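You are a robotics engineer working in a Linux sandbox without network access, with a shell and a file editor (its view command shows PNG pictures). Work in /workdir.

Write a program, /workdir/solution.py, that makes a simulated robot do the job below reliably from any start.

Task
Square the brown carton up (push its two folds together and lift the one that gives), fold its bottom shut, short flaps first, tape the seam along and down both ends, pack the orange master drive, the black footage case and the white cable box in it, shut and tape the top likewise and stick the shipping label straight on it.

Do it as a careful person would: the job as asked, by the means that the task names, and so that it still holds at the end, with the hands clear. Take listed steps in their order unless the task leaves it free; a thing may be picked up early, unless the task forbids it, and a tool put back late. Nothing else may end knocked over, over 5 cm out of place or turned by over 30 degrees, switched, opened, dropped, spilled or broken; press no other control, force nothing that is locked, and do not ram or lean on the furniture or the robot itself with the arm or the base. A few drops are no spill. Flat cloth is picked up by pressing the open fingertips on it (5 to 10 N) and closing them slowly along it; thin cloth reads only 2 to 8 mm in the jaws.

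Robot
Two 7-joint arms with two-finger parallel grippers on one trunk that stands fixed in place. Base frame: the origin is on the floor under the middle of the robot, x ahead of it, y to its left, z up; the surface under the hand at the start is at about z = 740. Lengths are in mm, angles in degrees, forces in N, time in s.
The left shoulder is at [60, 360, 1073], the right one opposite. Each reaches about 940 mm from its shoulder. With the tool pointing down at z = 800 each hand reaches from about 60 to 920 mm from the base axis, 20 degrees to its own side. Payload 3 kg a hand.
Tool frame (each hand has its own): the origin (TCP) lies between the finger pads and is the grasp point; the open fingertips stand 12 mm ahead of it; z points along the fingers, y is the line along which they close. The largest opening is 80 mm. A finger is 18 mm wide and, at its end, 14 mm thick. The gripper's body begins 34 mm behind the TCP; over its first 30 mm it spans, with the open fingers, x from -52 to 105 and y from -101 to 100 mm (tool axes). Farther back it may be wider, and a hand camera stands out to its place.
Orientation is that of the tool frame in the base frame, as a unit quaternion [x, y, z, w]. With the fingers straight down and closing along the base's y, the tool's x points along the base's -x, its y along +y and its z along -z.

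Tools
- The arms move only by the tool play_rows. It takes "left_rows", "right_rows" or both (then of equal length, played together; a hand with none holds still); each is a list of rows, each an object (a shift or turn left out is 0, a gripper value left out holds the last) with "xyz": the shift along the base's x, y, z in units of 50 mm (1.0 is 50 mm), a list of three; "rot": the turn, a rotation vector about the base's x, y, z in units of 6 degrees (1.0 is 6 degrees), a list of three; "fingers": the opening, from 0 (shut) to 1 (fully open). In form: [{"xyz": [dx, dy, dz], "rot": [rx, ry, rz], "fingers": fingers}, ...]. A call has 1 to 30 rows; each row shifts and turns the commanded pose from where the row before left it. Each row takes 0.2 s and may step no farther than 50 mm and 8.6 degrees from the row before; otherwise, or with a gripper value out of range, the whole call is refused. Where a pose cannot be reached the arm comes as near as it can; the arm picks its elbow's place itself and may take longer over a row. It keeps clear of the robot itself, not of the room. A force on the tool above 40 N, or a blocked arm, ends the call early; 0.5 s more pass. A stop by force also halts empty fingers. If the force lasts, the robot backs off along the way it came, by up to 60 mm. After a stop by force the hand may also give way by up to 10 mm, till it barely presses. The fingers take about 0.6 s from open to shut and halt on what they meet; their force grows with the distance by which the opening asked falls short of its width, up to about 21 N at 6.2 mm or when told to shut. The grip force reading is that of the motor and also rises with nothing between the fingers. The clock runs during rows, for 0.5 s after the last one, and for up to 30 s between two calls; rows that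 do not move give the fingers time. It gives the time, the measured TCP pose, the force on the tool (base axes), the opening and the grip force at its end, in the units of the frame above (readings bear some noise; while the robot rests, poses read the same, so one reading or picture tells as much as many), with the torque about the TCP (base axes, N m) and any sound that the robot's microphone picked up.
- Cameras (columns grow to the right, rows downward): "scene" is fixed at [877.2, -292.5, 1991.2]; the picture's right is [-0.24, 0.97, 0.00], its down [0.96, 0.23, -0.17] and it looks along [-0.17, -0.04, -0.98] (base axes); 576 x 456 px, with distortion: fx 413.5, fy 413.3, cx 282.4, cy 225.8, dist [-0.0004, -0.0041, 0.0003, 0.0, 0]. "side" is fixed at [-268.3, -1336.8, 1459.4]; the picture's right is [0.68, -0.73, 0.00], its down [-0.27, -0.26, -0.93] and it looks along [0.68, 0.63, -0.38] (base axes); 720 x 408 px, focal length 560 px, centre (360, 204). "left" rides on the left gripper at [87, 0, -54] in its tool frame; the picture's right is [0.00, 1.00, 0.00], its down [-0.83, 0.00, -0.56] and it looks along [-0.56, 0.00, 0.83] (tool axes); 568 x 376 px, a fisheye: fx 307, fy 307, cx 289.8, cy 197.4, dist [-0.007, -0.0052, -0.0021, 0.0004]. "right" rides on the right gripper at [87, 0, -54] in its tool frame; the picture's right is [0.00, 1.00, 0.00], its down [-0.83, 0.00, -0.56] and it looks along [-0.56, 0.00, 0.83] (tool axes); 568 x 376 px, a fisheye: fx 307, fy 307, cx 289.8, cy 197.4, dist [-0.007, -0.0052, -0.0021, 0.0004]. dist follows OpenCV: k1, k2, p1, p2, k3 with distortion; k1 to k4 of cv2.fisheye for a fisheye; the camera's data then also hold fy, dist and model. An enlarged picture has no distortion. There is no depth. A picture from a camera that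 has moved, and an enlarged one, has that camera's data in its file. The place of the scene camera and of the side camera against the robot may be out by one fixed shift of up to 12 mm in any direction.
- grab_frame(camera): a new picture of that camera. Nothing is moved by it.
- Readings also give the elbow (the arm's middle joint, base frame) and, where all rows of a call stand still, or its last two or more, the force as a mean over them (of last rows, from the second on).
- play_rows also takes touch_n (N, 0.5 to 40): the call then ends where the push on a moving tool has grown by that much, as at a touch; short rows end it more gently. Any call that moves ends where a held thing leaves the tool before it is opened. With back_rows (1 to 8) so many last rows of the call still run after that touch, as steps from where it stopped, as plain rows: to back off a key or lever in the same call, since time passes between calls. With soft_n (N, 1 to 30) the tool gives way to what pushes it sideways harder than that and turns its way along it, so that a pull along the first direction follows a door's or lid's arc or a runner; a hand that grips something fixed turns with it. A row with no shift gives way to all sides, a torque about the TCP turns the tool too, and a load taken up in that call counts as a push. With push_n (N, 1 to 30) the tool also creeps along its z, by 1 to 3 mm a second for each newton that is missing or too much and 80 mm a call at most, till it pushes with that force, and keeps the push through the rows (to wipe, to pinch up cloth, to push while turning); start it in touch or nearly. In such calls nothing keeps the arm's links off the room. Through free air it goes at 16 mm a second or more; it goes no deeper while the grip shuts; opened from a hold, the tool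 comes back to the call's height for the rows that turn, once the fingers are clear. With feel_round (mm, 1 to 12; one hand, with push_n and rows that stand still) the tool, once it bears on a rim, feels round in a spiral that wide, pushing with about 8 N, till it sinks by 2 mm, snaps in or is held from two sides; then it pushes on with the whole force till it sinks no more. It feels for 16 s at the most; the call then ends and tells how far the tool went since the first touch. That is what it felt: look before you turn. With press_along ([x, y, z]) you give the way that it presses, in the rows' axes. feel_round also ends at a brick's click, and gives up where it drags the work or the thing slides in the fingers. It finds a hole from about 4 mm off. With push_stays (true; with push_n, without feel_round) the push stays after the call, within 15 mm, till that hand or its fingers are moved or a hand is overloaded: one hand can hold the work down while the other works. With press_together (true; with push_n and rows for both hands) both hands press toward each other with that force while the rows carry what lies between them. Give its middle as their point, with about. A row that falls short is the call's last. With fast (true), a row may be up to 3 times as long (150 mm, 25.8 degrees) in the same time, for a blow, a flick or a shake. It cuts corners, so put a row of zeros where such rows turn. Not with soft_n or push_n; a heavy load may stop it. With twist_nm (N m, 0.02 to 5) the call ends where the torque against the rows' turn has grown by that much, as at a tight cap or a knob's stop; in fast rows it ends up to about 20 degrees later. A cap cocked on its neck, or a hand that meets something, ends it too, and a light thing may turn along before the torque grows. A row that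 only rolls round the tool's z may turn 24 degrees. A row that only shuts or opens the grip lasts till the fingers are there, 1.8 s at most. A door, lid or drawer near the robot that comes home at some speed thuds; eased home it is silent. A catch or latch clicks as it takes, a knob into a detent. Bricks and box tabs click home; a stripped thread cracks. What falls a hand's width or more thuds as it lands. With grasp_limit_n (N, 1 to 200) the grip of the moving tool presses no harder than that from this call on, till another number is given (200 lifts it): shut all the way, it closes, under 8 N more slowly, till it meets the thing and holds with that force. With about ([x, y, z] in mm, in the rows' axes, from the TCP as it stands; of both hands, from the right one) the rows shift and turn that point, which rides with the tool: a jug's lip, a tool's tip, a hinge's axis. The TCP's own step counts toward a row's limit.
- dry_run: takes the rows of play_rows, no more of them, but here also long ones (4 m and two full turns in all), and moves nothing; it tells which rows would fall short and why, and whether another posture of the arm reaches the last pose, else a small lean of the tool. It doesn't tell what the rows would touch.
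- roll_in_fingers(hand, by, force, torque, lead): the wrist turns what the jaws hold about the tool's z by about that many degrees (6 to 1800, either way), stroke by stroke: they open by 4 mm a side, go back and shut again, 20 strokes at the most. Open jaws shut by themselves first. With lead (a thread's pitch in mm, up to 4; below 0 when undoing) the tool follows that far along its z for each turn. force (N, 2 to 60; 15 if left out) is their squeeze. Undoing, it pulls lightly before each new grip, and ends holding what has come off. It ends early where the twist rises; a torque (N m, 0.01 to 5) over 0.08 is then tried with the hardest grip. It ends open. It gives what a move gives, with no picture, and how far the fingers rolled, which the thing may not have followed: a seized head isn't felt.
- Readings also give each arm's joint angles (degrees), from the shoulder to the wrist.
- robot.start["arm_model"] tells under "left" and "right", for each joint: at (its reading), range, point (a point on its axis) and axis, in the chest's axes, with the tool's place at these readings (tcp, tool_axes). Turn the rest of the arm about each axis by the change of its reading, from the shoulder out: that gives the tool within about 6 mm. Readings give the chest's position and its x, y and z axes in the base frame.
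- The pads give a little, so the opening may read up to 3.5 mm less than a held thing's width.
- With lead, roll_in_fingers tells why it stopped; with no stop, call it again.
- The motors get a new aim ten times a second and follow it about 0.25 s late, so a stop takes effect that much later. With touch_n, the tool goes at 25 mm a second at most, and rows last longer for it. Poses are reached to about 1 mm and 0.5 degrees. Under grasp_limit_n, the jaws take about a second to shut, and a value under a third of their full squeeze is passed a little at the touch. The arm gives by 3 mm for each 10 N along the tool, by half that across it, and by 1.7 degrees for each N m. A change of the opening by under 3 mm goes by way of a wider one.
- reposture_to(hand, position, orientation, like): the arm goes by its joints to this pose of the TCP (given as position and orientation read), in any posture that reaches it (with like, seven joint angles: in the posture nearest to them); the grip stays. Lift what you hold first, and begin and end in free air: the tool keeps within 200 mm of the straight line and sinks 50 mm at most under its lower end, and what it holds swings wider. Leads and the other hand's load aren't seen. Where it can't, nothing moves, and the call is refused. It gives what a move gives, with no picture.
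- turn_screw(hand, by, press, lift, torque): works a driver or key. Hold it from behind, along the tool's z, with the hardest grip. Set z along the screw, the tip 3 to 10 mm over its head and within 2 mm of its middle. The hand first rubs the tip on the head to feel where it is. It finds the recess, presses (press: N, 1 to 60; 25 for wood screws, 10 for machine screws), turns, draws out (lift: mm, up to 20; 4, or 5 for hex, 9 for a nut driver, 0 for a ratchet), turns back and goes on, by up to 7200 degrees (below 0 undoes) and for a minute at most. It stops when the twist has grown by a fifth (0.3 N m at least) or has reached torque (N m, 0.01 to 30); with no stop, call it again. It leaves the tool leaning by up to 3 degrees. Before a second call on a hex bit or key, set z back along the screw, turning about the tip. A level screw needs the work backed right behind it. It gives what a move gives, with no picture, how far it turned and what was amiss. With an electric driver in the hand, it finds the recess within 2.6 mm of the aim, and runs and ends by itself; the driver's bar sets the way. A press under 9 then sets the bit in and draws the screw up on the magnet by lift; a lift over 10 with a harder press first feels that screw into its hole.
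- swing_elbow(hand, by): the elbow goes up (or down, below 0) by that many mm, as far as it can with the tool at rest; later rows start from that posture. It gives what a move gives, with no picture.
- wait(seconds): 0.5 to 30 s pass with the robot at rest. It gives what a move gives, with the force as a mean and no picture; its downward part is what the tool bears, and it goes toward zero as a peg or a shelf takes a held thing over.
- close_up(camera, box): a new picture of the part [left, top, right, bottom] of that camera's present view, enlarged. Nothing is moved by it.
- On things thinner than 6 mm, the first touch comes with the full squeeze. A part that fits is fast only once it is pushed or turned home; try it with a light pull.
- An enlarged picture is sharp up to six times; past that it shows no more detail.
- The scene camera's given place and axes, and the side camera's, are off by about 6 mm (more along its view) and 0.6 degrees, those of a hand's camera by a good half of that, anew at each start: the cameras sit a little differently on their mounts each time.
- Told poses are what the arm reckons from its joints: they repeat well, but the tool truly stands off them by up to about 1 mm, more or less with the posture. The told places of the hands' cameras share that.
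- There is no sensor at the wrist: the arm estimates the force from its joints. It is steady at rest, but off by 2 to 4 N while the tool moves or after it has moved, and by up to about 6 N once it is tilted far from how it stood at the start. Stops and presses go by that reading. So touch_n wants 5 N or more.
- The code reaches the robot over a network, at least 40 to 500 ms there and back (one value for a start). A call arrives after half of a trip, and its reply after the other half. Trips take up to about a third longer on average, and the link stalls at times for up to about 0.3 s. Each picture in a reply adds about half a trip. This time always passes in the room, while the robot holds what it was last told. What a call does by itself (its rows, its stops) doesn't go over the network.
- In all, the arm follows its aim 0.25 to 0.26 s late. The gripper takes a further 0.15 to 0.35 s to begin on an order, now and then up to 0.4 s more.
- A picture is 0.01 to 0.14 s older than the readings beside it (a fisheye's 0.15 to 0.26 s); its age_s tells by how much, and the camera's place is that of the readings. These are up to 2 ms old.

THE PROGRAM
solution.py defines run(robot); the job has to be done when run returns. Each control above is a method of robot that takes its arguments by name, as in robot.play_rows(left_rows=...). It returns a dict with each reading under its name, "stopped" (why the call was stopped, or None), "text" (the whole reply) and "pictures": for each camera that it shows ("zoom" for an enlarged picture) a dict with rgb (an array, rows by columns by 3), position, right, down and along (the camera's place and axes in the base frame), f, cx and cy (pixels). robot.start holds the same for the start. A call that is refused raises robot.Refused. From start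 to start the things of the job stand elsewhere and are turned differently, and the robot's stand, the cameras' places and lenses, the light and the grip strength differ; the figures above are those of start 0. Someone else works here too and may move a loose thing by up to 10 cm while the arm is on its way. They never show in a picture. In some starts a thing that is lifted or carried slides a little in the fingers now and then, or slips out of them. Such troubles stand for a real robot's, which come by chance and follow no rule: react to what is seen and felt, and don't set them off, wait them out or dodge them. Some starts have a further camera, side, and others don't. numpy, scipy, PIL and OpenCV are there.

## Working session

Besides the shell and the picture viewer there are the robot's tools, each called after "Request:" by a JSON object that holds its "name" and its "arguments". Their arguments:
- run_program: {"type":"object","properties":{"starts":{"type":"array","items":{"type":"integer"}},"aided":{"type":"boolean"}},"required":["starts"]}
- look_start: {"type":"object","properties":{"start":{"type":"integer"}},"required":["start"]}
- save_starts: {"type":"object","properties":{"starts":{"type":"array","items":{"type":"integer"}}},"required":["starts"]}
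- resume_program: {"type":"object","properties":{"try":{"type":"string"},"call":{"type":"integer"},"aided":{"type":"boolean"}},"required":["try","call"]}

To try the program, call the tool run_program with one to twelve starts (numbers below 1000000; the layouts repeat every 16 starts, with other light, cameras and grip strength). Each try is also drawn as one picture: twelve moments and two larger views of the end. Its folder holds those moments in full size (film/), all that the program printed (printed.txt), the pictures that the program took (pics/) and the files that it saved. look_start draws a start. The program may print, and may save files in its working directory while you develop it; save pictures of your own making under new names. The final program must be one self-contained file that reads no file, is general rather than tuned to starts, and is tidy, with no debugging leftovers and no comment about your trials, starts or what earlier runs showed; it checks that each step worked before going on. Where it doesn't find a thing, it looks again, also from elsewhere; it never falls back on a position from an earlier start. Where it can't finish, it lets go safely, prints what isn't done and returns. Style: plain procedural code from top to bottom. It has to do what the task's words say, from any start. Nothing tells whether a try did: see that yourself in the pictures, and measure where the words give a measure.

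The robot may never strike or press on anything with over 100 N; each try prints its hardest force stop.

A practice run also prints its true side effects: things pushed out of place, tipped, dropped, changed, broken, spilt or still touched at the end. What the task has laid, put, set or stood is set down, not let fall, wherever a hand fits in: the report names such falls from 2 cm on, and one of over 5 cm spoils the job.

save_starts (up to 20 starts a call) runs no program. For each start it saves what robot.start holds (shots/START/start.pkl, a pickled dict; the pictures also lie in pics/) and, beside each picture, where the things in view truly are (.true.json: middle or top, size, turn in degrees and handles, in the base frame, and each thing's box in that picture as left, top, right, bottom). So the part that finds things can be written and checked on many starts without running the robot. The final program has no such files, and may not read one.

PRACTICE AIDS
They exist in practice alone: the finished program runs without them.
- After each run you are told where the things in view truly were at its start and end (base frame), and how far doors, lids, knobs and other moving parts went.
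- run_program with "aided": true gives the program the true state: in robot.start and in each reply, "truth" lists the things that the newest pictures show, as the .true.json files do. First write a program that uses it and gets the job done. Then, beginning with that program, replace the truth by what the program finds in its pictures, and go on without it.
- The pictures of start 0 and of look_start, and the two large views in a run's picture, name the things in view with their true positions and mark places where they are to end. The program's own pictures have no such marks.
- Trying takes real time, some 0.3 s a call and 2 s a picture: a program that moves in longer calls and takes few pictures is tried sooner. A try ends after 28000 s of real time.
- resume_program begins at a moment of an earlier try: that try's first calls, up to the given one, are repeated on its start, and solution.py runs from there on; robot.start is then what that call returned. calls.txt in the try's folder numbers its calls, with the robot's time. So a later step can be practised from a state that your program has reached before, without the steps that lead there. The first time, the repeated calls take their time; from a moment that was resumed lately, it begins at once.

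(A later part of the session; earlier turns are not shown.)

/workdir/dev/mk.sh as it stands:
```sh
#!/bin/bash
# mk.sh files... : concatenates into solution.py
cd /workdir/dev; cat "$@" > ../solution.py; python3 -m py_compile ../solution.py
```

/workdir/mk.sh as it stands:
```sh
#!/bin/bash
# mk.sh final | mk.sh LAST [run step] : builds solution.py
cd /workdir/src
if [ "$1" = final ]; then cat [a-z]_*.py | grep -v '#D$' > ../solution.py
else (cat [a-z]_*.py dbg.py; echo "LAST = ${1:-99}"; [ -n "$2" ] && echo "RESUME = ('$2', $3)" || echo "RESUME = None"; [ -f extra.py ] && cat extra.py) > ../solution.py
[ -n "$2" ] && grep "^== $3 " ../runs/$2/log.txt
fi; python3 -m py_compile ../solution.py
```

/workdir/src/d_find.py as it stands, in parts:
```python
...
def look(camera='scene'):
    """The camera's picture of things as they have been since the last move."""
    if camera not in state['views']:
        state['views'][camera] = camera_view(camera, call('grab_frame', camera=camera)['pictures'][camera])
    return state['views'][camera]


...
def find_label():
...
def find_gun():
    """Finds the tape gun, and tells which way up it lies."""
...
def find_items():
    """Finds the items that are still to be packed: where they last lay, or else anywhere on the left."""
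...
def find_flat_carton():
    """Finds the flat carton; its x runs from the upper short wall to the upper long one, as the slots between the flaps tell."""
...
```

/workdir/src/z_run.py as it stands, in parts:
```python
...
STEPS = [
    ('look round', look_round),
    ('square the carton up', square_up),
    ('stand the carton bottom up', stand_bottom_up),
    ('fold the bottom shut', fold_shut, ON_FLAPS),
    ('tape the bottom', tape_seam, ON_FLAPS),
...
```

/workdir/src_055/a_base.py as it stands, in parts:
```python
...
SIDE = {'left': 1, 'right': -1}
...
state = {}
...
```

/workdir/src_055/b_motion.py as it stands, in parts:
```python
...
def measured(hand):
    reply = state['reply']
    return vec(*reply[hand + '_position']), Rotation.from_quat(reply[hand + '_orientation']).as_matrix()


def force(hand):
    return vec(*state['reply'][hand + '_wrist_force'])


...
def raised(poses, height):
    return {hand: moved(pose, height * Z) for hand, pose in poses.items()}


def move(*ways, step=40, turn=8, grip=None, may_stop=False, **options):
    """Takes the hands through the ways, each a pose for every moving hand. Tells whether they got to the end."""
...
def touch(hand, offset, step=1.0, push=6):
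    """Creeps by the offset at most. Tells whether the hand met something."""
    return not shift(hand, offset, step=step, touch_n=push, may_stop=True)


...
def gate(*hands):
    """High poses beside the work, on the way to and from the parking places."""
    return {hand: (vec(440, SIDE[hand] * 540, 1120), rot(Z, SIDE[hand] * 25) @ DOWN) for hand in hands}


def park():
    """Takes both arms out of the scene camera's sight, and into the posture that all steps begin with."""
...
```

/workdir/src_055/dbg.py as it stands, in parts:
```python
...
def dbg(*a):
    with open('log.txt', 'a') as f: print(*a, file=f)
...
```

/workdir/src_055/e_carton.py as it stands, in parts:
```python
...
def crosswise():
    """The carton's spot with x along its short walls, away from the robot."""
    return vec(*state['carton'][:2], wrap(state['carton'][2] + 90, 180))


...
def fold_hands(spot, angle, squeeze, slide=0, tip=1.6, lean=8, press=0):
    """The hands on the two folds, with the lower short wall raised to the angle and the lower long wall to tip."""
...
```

```bash
cd /workdir && cat > src/extra.py <<'E'
def touch_test():
    find_label(); find_gun(); find_items(); find_flat_carton()
    spot = crosswise() + (0.8, 0, 0)
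    beside = fold_hands(spot, 1.6, -7)
    move(gate(*SIDE), raised(beside, 200), raised(beside, 40), grip={'left': 0, 'right': 20})
    for i in range(24):
        move(raised(beside, 40)); move(raised(beside, 5), step=10); s = f'{i}'
        for hand in SIDE:
            touch(hand, -9 * Z, step=0.6, push=5); why = state['reply']['stopped'] or 'none'
            s += f" {hand[0]} {measured(hand)[0][2] - beside[hand][0][2]:.1f} F{force(hand)[2]:.0f} {'LIMIT' + why[:20] if 'limit' in why else why[11:17]}"
        dbg(s, state['reply'].get('hardest press', ''))
    dbg(state['reply']['text'][:600])
    move(raised(beside, 200)); park(); look()
STEPS[1] = ('test', touch_test)
E
./mk.sh 1 060_start103 1
```

```text
== 1 square the carton up [call 20] t=33.9 real=24
```

Request:
{"name": "resume_program", "arguments": {"try": "060_start103", "call": 20, "aided": true}}

```text
start 103: the program ran to its end; ended at 276 s after 109 calls; force stops 0; side effects: none; picture: runs/061_start103/film.png
truly, at the start (base frame, mm): brown carton middle [530.0, -235.0, 746.0], turned -90.0 degrees; orange master drive middle [450.0, -50.0, 755.0], turned -88.0 degrees; brown carton inside top [485.0, -235.0, 832.0], turned -90.0 degrees; black footage case middle [477.0, 217.0, 752.0], turned -116.0 degrees; white cable box middle [441.0, 42.0, 760.0], turned -112.0 degrees; shipping label middle [635.0, -10.0, 819.0], turned -90.0 degrees; brown carton front bottom flap middle [436.0, -235.0, 746.0], turned to 0.0 degrees (shut 90.0, open 0.0); brown carton back bottom flap middle [436.0, -405.0, 756.0], turned to 0.0 degrees (shut 90.0, open 0.0); brown carton left bottom flap middle [440.0, -200.0, 753.0], turned to 0.0 degrees (shut 90.0, open 0.0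); brown carton back wall middle [530.0, -405.0, 756.0], turned to 178.0 degrees (shut 90.0, open 0.0); green packing mat middle [545.0, -320.0, 742.0], turned -90.0 degrees; brown carton left wall middle [530.0, -200.0, 753.0], turned to 2.0 degrees (shut 90.0, open 0.0); brown carton right bottom flap middle [440.0, -440.0, 749.0], turned to -0.0 degrees (shut 90.0, open 0.0); brown carton right wall middle [530.0, -440.0, 749.0], turned to 2.0 degrees (shut 90.0, open 0.0); label feeder middle [661.0, -10.0, 781.0], turned -90.0 degrees; brown carton front top flap middle [624.0, -235.0, 746.0], turned to 0.0 degrees (shut 90.0, open 0.0)
truly, at the end (base frame, mm): brown carton middle [530.0, -235.0, 746.0], turned -90.0 degrees; orange master drive middle [450.0, -50.0, 755.0], turned -88.0 degrees; brown carton inside top [486.0, -235.0, 832.0], turned -90.0 degrees; black footage case middle [477.0, 217.0, 752.0], turned -116.0 degrees; white cable box middle [441.0, 42.0, 760.0], turned -112.0 degrees; shipping label middle [635.0, -10.0, 819.0], turned -90.0 degrees
truly, parts that move: brown carton front bottom flap turns from 90 (shut) to 0 (open) degrees: 0 at the start, 0 to 0 on the way, 0 at the end; brown carton back bottom flap turns from 90 (shut) to 0 (open) degrees: 0 at the start, 0 to 0 on the way, 0 at the end; brown carton left bottom flap turns from 90 (shut) to 0 (open) degrees: 0 at the start, 0 to 0 on the way, 0 at the end; brown carton back wall turns from 90 (shut) to 0 (open) degrees: 178 at the start, 178 to 178 on the way, 178 at the end; brown carton left wall turns from 90 (shut) to 0 (open) degrees: 2 at the start, 2 to 2 on the way, 2 at the end; brown carton right bottom flap turns from 90 (shut) to 0 (open) degrees: -0 at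 the start, -0 to -0 on the way, 0 at the end; brown carton right wall turns from 90 (shut) to 0 (open) degrees: 2 at the start, 2 to 2 on the way, 2 at the end; brown carton front top flap turns from 90 (shut) to 0 (open) degrees: 0 at the start, 0 to 0 on the way, 0 at the end
Done: the carton is packed, taped and labelled.
```

```bash
cd /workdir && tail -n +6 runs/061_start103/log.txt | cut -c1-200 | head -50
```

```text
0 l -0.2 F1 row 14 r -1.1 F2 row 13 
1 l -0.1 F-1 row 14 r -1.2 F2 row 13 
2 l -0.1 F1 row 13 r -1.3 F3 row 14 
3 l -0.0 F1 row 13 r -1.1 F2 row 12 
4 l -0.2 F0 row 13 r -1.0 F1 row 15 
5 l -0.1 F1 row 13 r -1.0 F3 row 13 
6 l -0.1 F0 row 13 r -1.3 F3 row 14 
7 l -0.0 F2 row 12 r -1.1 F2 row 13 
8 l -0.1 F1 row 13 r -1.0 F3 row 14 
9 l -0.1 F0 row 13 r -1.0 F3 row 14 
10 l -0.2 F1 row 13 r -1.0 F3 row 14 
11 l -0.2 F0 row 13 r -1.1 F2 row 12 
12 l -0.2 F1 row 13 r -1.0 F3 row 12 
13 l 0.1 F1 row 13 r -1.1 F2 row 14 
14 l 0.1 F3 row 12 r -1.0 F1 row 14 
15 l -0.1 F1 row 12 r -1.1 F1 row 13 
16 l -0.2 F1 row 13 r -1.0 F2 row 14 
17 l -0.2 F1 row 13 r -1.1 F4 row 13 
18 l -0.1 F2 row 13 r -1.1 F1 row 13 
19 l -0.1 F0 row 11 r -1.2 F2 row 14 
20 l -0.1 F1 row 13 r -1.1 F2 row 14 
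21 l -0.2 F1 row 13 r -1.1 F3 row 14 
22 l -0.2 F0 row 12 r -1.0 F1 row 14 
23 l -0.2 F1 row 13 r -1.0 F2 row 14 
time: 265.4
left_position: [507.3, -99.0, 757.5]
left_orientation: [0.705, 0.705, -0.051, 0.049]
left_wrist_force: [2.1, 0.1, 0.7]
left_wrist_torque: [0.06, 0.5, -0.2]
left_opening: 0.0
left_grasp_force: 28.6
left_joint angles: [17.5, 47.6, 26.9, 107.0, -29.4, 27.0, -28.3]
left_elbow: [319.1, 239.0, 1231.9]
right_position: [506.8, -524.9, 761.9]
right_orientation: [0.001, 0.995, 0.104, 0.0]
right_wrist_force: [1.7, 1.4, 2.1]
right_wrist_torque: [-0.26, 0.08, -0.03]
right_opening: 20.0
right_grasp_force: 0.1
right_joint angles: [-37.6, 27.6, 14.6, 136.3, 11.3, 22.2, -34.9]
right_elbow: [244.8, 
== 2 stand the carton bottom up [call 129] t=275.4 real=215
```

```bash
cd /workdir && ls src && wc -l src/*.py && cat mk.sh
```

```text
a_base.py
b_motion.py
c_vision.py
d_find.py
dbg.py
e_carton.py
extra.py
f_tape.py
g_pack.py
h_label.py
z_run.py
   98 src/a_base.py
  171 src/b_motion.py
  172 src/c_vision.py
  328 src/d_find.py
  104 src/dbg.py
  293 src/e_carton.py
   14 src/extra.py
  230 src/f_tape.py
  181 src/g_pack.py
  105 src/h_label.py
   51 src/z_run.py
 1747 total
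#!/bin/bash
# mk.sh final | mk.sh LAST [run step] : builds solution.py
cd /workdir/src
if [ "$1" = final ]; then cat [a-z]_*.py | grep -v '#D$' > ../solution.py
else (cat [a-z]_*.py dbg.py; echo "LAST = ${1:-99}"; [ -n "$2" ] && echo "RESUME = ('$2', $3)" || echo "RESUME = None"; [ -f extra.py ] && cat extra.py) > ../solution.py
[ -n "$2" ] && grep "^== $3 " ../runs/$2/log.txt
fi; python3 -m py_compile ../solution.py
```

```bash
cd /workdir && cat src/a_base.py src/b_motion.py src/c_vision.py
```

```text
"""Squares up a flat carton, shuts and tapes its bottom, packs it, shuts and tapes its top and labels it.

Lengths are in mm, angles in degrees. A pose is (position, rotation matrix); a spot is (x, y, yaw) on the table.
"""
import cv2
import numpy as np
from scipy.ndimage import map_coordinates
from scipy.optimize import least_squares, minimize
from scipy.spatial.transform import Rotation

X, Y, Z = np.eye(3)
DOWN = np.diag([-1.0, 1.0, -1.0])
SIDE = {'left': 1, 'right': -1}
SHOULDER = {'left': (60, 360), 'right': (60, -360)}

TABLE, MAT = 740.0, 744.0
MAT_SIZE = (370, 960)

# The carton: card thickness, half its inside, half its walls' height (to the long and the short flaps' creases).
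CARD = 3.6
HALF_LONG, HALF_SHORT = 120.0, 85.0
LONG_CREASE, SHORT_CREASE, FLAP = 51.0, 47.0, 85.0
FLAT_SIZE = (2 * (HALF_LONG + HALF_SHORT), 2 * (LONG_CREASE + FLAP))
LYING_ANGLE, SPRUNG_ANGLE = 70, 55  # where the opened walls and the folded long flaps spring back to

# Height of the walls' middle as the carton lies on a long wall or a short one, or stands on flaps or on its bottom.
ON_LONG_WALL = MAT + HALF_SHORT + CARD
ON_SHORT_WALL = MAT + HALF_LONG + CARD
ON_FLAPS = MAT + LONG_CREASE + FLAP
ON_BOTTOM = MAT + LONG_CREASE + CARD / 2

ITEMS = {
    'orange master drive': dict(size=(105, 56, 22), tone='warm', sticker=36),
    'black footage case': dict(size=(85, 50, 24), tone='dark', sticker=31),
    'white cable box': dict(size=(110, 52, 32), tone='bright', sticker=0),
}
CARRY_Z = ON_BOTTOM + LONG_CREASE + FLAP + 48
LABEL_SIZE, LABEL_TAB, LABEL_Z = (114, 76), 38, 819.0
FINGER_FACE = np.array([9.0, 0.0, 2.0])

# Parts of the tape gun, seen from a point on its handle: x toward the roller, y toward the roll.
ROLLER, ROLL, HANDLE = np.array([[178.0, -35, 0], [73, 25, 0], [-49.5, 0, 0]])
ROLLER_RADIUS, ROLL_RADIUS, ROLL_WIDTH, GUN_GRIP, GUN_Z = 12.0, 54.0, 50.0, 11.0, 768.0
# The ways that it can lie: how far it is rolled about its handle, and how steeply it then rises toward the roller.
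READY, ON_ROLL, ON_NOSE, ON_BACK, UPSIDE_DOWN = STANCES = (0, 0), (-90, 21), (-90, -50), (90, 7), (180, 0)

state = {}


class Unfinished(Exception):
    """A step could not be done."""


# ---------------------------------------------------------------- geometry

def vec(*values):
    return np.array(values, float)


def rot(axis, angle):
    return Rotation.from_rotvec(np.radians(angle) * np.asarray(axis, float) / np.linalg.norm(axis)).as_matrix()


def sin(angle):
    return np.sin(np.radians(angle))


def cos(angle):
    return np.cos(np.radians(angle))


def wrap(angle, period=360):
    return (angle + period / 2) % period - period / 2


def at(spot, points):
    """Points given in a spot's own axes, in the base frame."""
    c, s = cos(spot[2]), sin(spot[2])
    return np.asarray(points, float) @ np.array([[c, s, 0], [-s, c, 0], [0, 0, 1]]) + (spot[0], spot[1], 0)


def within(spot, points):
    """Points of the base frame in a spot's own axes."""
    return (np.asarray(points, float) - (spot[0], spot[1], 0)) @ rot(Z, spot[2])


def pose_at(spot, position, rotation):
    return at(spot, position), rot(Z, spot[2]) @ rotation


def near(spot, other, distance, angle):
    return np.linalg.norm(spot[:2] - other[:2]) < distance and abs(wrap(spot[2] - other[2], 180)) < angle


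def block(length, width, *heights):
    """Corners of a centred rectangle at each of the heights."""
    return np.array([(i * length / 2, j * width / 2, z) for z in heights for i in (-1, 1) for j in (-1, 1)])


# ---------------------------------------------------------------- moving

def call(control, **arguments):
    reply = getattr(state['robot'], control)(**arguments)
    if control not in ('grab_frame', 'close_up'):
        state.update(reply=reply, views={})
    state['heard'] += str(reply.get('heard', ''))
    dbg_reply(control, reply)  #D
    return reply


def require(condition, trouble):
    if not condition:
        raise Unfinished(trouble)


def measured(hand):
    reply = state['reply']
    return vec(*reply[hand + '_position']), Rotation.from_quat(reply[hand + '_orientation']).as_matrix()


def force(hand):
    return vec(*state['reply'][hand + '_wrist_force'])


def opening(hand):
    return state['reply'][hand + '_opening']


def moved(pose, offset):
    return pose[0] + offset, pose[1]


def by_tips(position, rotation):
    """The pose that has the fingertips at the position."""
    return position - 12 * rotation[:, 2], rotation


def raised(poses, height):
    return {hand: moved(pose, height * Z) for hand, pose in poses.items()}


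def move(*ways, step=40, turn=8, grip=None, may_stop=False, **options):
    """Takes the hands through the ways, each a pose for every moving hand. Tells whether they got to the end."""
    hands = list(ways[0])
    track = {hand: [state['aim'][hand]] for hand in hands}
    rows = {hand: [] for hand in hands}
    for way in ways:
        legs = {hand: (way[hand][0] - track[hand][-1][0],
                       Rotation.from_matrix(way[hand][1] @ track[hand][-1][1].T).as_rotvec(degrees=True))
                for hand in hands}
        count = max(1, *(int(np.ceil(max(np.linalg.norm(d) / step, np.linalg.norm(w) / turn))) for d, w in legs.values()))
        for hand, (distance, angle) in legs.items():
            row = {'xyz': (distance / count / 50).tolist(), 'rot': (angle / count / 6).tolist()}
            if grip is not None:
                row['fingers'] = (grip[hand] if isinstance(grip, dict) else grip) / 80
            rows[hand] += [row] * count
            twist = Rotation.from_rotvec(angle / count, degrees=True).as_matrix()
            for _ in range(count):
                position, rotation = track[hand][-1]
                track[hand].append((position + distance / count, twist @ rotation))
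    total = len(rows[hands[0]])
    for first in range(0, total, 30):
        reply = call('play_rows', **{hand + '_rows': rows[hand][first:first + 30] for hand in hands}, **options)
        trouble = reply['stopped'] or next((key for key in reply if 'out of reach' in key), None)
        for hand in SIDE if reply['stopped'] else hands:
            state['aim'][hand] = measured(hand) if trouble else track[hand][min(first + 30, total)]
        if trouble:
            require(may_stop, trouble)
            return False
    return True


def go(hand, *poses, **options):
    return move(*({hand: pose} for pose in poses), **options)


def shift(hand, offset, **options):
    return go(hand, moved(state['aim'][hand], offset), **options)


def fingers(width, *hands, **options):
    return move({hand: state['aim'][hand] for hand in hands}, grip=width, **options)


def touch(hand, offset, step=1.0, push=6):
    """Creeps by the offset at most. Tells whether the hand met something."""
    return not shift(hand, offset, step=step, touch_n=push, may_stop=True)


def reposture(hand, pose, like):
    reply = call('reposture_to', hand=hand, position=pose[0].tolist(), like=list(like),
                 orientation=Rotation.from_matrix(pose[1]).as_quat().tolist())
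    state['aim'][hand] = measured(hand) if reply['stopped'] else pose
    require(not reply['stopped'], reply['stopped'])


def bearing(hand, position):
    return np.degrees(np.arctan2(position[1] - SHOULDER[hand][1], position[0] - SHOULDER[hand][0]))


def wrist_turn(hand, pose):
    """How far the last joint is from the middle of its range, with the downward hand at the pose and the elbow up."""
    yaw = np.degrees(np.arctan2(-pose[1][0, 1], pose[1][1, 1]))
    return wrap(SIDE[hand] * (yaw - bearing(hand, pose[0])) + 45)


def swing_to(hand, pose):
    """Takes the downward hand to the pose by its joints, so that the elbow ends up high."""
    reposture(hand, pose, (-SIDE[hand] * bearing(hand, pose[0]), 15, 0, 100, 0, 60, wrist_turn(hand, pose) - 45))


def gate(*hands):
    """High poses beside the work, on the way to and from the parking places."""
    return {hand: (vec(440, SIDE[hand] * 540, 1120), rot(Z, SIDE[hand] * 25) @ DOWN) for hand in hands}


def park():
    """Takes both arms out of the scene camera's sight, and into the posture that all steps begin with."""
    places = {hand: (vec(150, s * 740, 1120), rot(Z, s * 75) @ DOWN) for hand, s in SIDE.items()}
    places = {hand: pose for hand, pose in places.items() if np.linalg.norm(state['aim'][hand][0] - pose[0]) > 10}
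    for hand, pose in gate(*places).items():
        if state['reply'][hand + '_joint angles'][6] < -120:
            swing_to(hand, pose)
    if places:
        move(gate(*places), places, step=49, may_stop=True)
    for hand, pose in places.items():
        reposture(hand, pose, (-74, -30, 0, 140, 0, 70, 0))


def grasp(hand, name, width, release):
    """Shuts the fingers on a thing of that width, and notes where it lies and how wide to open them again."""
    fingers(0, hand, grasp_limit_n=200)
    note('grasp', hand[0])  #D
    state['held'][hand] = dict(pose=state['aim'][hand], posture=state['reply'][hand + '_joint angles'], width=width, release=release)
    require(abs(opening(hand) - width + 1) < 5, f'the {name} is not in the hand')


def carries(hand):
    """Whether the hand has lifted a thing and still has it."""
    held = state['held'].get(hand)
    return held and abs(opening(hand) - held['width']) < 8 and np.linalg.norm(state['aim'][hand][0] - held['pose'][0]) > 5


def put_back(hand):
    """Sets what the hand holds down where it was taken from."""
    held = state['held'][hand]
    pose = held['pose']
    reposture(hand, moved(pose, 280 * Z), held['posture'])
    go(hand, moved(pose, 60 * Z), step=30)
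    if go(hand, moved(pose, 14 * Z), step=10, may_stop=True):
        touch(hand, -14 * Z, step=1.5)
    fingers(held['release'], hand, may_stop=True)
    del state['held'][hand]
    go(hand, moved(pose, pose[1] @ (14, 0, -5)), moved(pose, 200 * Z), step=25, may_stop=True)


def let_go():
    """Backs both hands off the work, puts back what they hold and parks them."""
    state['held'] = {hand: state['held'][hand] for hand in SIDE if carries(hand)}
    for hand in ('right', 'left'):
        if hand not in state['held']:
            fingers(min(opening(hand) + 30, 80), hand, may_stop=True)
        position, rotation = state['aim'][hand]
        clear = position - 15 * rotation[:, 2] + 5 * Z
        rise = max((1180 if hand in state['held'] else 1060) - clear[2], 30)
        go(hand, (clear, rotation), (clear + rise * Z, rotation), step=15, may_stop=True)
    for hand in list(state['held']):
        put_back(hand)
    park()

# ---------------------------------------------------------------- pictures

def project(view, points):
    """Picture coordinates of points in the base frame."""
    x, y, z = np.moveaxis((np.asarray(points, float) - view['position']) @ view['axes'], -1, 0)
    k = view.get('dist')
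    if view.get('model') == 'fisheye':
        radius = np.hypot(x, y) + 1e-9
        angle = np.arctan2(radius, z)
        scale = angle * np.polyval([k[3], k[2], k[1], k[0], 1], angle ** 2) / radius
    elif k is not None:
        scale = np.polyval([k[4], k[1], k[0], 1], np.minimum((x * x + y * y) / z ** 2, 1.5)) / z
    else:
        scale = 1 / z
    return np.stack([view['cx'] + view['f'] * x * scale, view['cy'] + view.get('fy', view['f']) * y * scale], -1) - 0.5


def as_view(picture, correction=np.zeros(6)):
    """A picture with its camera's place and axes, shifted and turned by the correction."""
    axes = np.column_stack([picture['right'], picture['down'], picture['along']])
    turn = Rotation.from_rotvec(correction[3:], degrees=True).as_matrix()
    return dict(picture, position=picture['position'] + correction[:3], axes=turn @ axes)


def tone(view, kind):
    """How saturated, warm, green and so on each pixel is. Ratios make contrasts independent of the light."""
    if kind == 'saturated':
        r, _, b = np.moveaxis(cv2.GaussianBlur(view['rgb'].astype(np.float32), (0, 0), 2), -1, 0)
        return (r - b) / (r + b + 2)
    r, g, b = np.moveaxis(np.log(view['rgb'].astype(np.float32) + 12), -1, 0)
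    return {'warm': r - b, 'green': g - r, 'red': r - g, 'crimson': r - 2 * g + b, 'yellow': g - b,
            'bright': (r + b) / 2, 'dark': -g}[kind]


def sample(view, kind, points):
    """The picture's tone at points of the base frame."""
    return map_coordinates(tone(view, kind), project(view, points).T[::-1], order=1, mode='nearest').T


def region(view, corners):
    """Which pixels lie inside the corners' outline."""
    hull = cv2.convexHull(np.round(project(view, corners)).astype(np.int32))
    return cv2.fillConvexPoly(np.zeros(view['rgb'].shape[:2], np.uint8), hull, 1) > 0


def rectify(view, image, centre, rows, columns, reach, grain):
    """The image redrawn on a square of a plane, grain mm a pixel; NaN where the picture does not show it."""
    steps = np.arange(-round(reach / grain), round(reach / grain) + 1) * grain
    points = centre + steps[:, None, None] * rows + steps[None, :, None] * columns
    pixels = project(view, points).astype(np.float32)
    return cv2.remap(image, pixels[..., 0], pixels[..., 1], cv2.INTER_LINEAR, borderValue=np.nan), points


def print_on(view, spot, height, reach):
    """The fine detail of a level square round the spot, a millimetre a pixel."""
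    image, axes = cv2.GaussianBlur(tone(view, 'bright'), (0, 0), 1), rot(Z, spot[2])
    flat = np.nan_to_num(rectify(view, image, at(spot, height * Z), axes[:, 0], axes[:, 1], reach + 8, 1)[0], nan=image.mean())
    return (cv2.GaussianBlur(flat, (0, 0), 1.2) - cv2.GaussianBlur(flat, (0, 0), 3))[8:-8, 8:-8]


def likeness(name, view, spot, height, slack):
    """How well the print seen on a thing earlier matches the picture, at most slack mm from the spot."""
    pattern = state['prints'][name]
    shown = print_on(view, spot, height, len(pattern) // 2 + slack)
    return max(cv2.matchTemplate(cv2.resize(shown, None, fx=scale, fy=scale), pattern, cv2.TM_CCOEFF_NORMED).max()
               for scale in (0.92, 0.96, 1, 1.04, 1.08))


def find_patches(view, kind, patches, centre, reach, yaws=range(-90, 90, 6), allowed=None, grain=3):
    """Spot and contrast of the best match for level rectangles (u, v, length, width) that stand out on all sides."""
    image = tone(view, kind)
    margin = np.abs(patches).max() + 5 * grain
    best = (None, -np.inf)
    for yaw in yaws:
        flat, points = rectify(view, image, centre, rot(Z, yaw) @ X, rot(Z, yaw) @ Y, reach + margin, grain)
        inner, outer = np.nan_to_num(flat, nan=image.min()), np.nan_to_num(flat, nan=np.median(image))
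        contrasts = []
        for patch in np.array(patches) / grain:
            half = np.round(patch[2:] / 2).astype(int)
            for step, size in (((1, 0), (2 * half[1] - 1, 3)), ((0, 1), (3, 2 * half[0] - 1))):
                bands = cv2.blur(inner, size), cv2.blur(outer, size)
                for sign in (-1, 1):
                    inside, outside = (np.roll(band, -np.round(patch[:2] + sign * (half + gap) * step).astype(int), (0, 1))
                                       for band, gap in zip(bands, (-2, 3)))
                    contrasts.append(inside - outside)
        response = np.sort(np.reshape(contrasts, (-1, 4, *flat.shape)), 1)[:, :2].mean(1).min(0)
        response[np.linalg.norm(points - centre, axis=-1) > reach] = -9
        if allowed:
            response[~allowed(points)] = -9
        index = np.unravel_index(response.argmax(), response.shape)
        if response[index] > best[1]:
            best = (vec(*points[index][:2], yaw), float(response[index]))
    return best


def outline(view, corners):
    """Points along the edges of the corners' outline in the picture, with each edge's outward normal and length."""
    pixels = project(view, corners)
    hull = pixels[cv2.convexHull(pixels.astype(np.float32), returnPoints=False)[:, 0]]
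    edges = np.roll(hull, -1, 0) - hull
    lengths = np.linalg.norm(edges, axis=1) + 1e-9
    return hull[:, None] + edges[:, None] * np.linspace(0.06, 0.94, 24)[:, None], edges[:, ::-1] * (1, -1) / lengths[:, None], lengths


def outline_contrast(view, image, parts, offset, creases):
    """Inner less outer tone along the parts' common outline; with creases, the steps of tone along all their outlines."""
    outlines = [outline(view, part) for part in parts]
    total = weight = 1e-9
    for points, normals, lengths in outlines:
        inner, outer = (map_coordinates(image, (points + s * offset * normals[:, None]).T[::-1], order=1, mode='nearest').T
                        for s in (-1, 1))
        shown = np.ones(inner.shape)
        for others, outward, _ in outlines:
            if others is not points and not creases:
                beyond = (points + normals[:, None]) @ outward.T - np.sum(others[:, 0] * outward, 1)
                shown *= np.clip(beyond.max(-1) / 2, 0, 1)
        contrasts = np.sum((inner - outer) * shown, 1) / (shown.sum(1) + 1e-9)
        total += np.tanh(2 * (np.abs(contrasts) if creases else contrasts)) / 2 @ (lengths * shown.mean(1))
        weight += lengths @ shown.mean(1)
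    return total / weight


def fit_outline(view, kind, shape, guesses, blurs=(8, 4, 1.5), creases=False):
    """Moves the spot, and the shape's own further values, until the shape's outlines lie on edges of the picture.

    Gives the values and the mean contrast along the outlines.
    """
    image, guesses = tone(view, kind), np.atleast_2d(guesses).astype(float)
    values = guesses[0]
    corners = shape(*values[3:])[0]
    per_mm = view['f'] / np.linalg.norm(at(values, corners.mean(0)) - view['position'])
    units = np.ones(len(values))
    units[2:] = np.degrees(2 / np.ptp(corners[:, :2], axis=0).max())

    def misfit(trial, blurred, offset):
        return -outline_contrast(view, blurred, [at(trial, part) for part in shape(*trial[3:])], offset, creases)

    for blur in blurs:
        blurred = cv2.GaussianBlur(image, (0, 0), 0.7 * blur * per_mm)
        offset = max(blur * per_mm, 1)
        values = min(guesses, key=lambda guess: misfit(guess, blurred, offset))
        simplex = np.vstack([values, values + np.diag(units) * blur])
        result = minimize(misfit, values, (blurred, offset), 'Nelder-Mead',
                          options={'initial_simplex': simplex, 'xatol': 0.05, 'fatol': 1e-4})
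        guesses = [result.x]
    dbg_fit(view, shape, result.x, -result.fun)  #D
    return result.x, -result.fun


def find_fingers(view, position, rotation):
    """Where the upper face of the shut fingertips shows in the picture, or None."""
    grain = 0.4
    flat, points = rectify(view, view['rgb'].min(2).astype(np.float32), position + rotation @ FINGER_FACE,
                           rotation[:, 2], rotation[:, 1], 64, grain)
    template = np.zeros((111, 151), np.float32)
    finger = np.array([(8.2, 9), (13.4, 9), (13.4, -8), (24.5, -25), (24.5, -28), (19.6, -28), (8.2, -10.5)])
    for s in (-1, 1):
        cv2.fillPoly(template, [np.round((finger * (s, 1) / grain + (75, 70)) * 16).astype(np.int32)], 1, shift=4)
    match = cv2.matchTemplate(np.nan_to_num(flat), cv2.GaussianBlur(template, (0, 0), 1), cv2.TM_CCOEFF_NORMED)
    _, best, _, (column, row) = cv2.minMaxLoc(match)
    return project(view, points[row + 70, column + 75]) if best > 0.5 else None


def camera_correction(sightings):
    """The shift and turn of the camera that best explain (picture, point, pixel) sightings."""
    def residuals(correction):
        misses = [(project(as_view(picture, correction), point) - pixel)
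                  * np.linalg.norm(point - picture['position']) / picture['f'] for picture, point, pixel in sightings]
        return np.r_[np.ravel(misses) / 0.6, correction[:3] / 8, correction[3:] / 0.8]

    return least_squares(residuals, np.zeros(6), loss='soft_l1', f_scale=2).x
```

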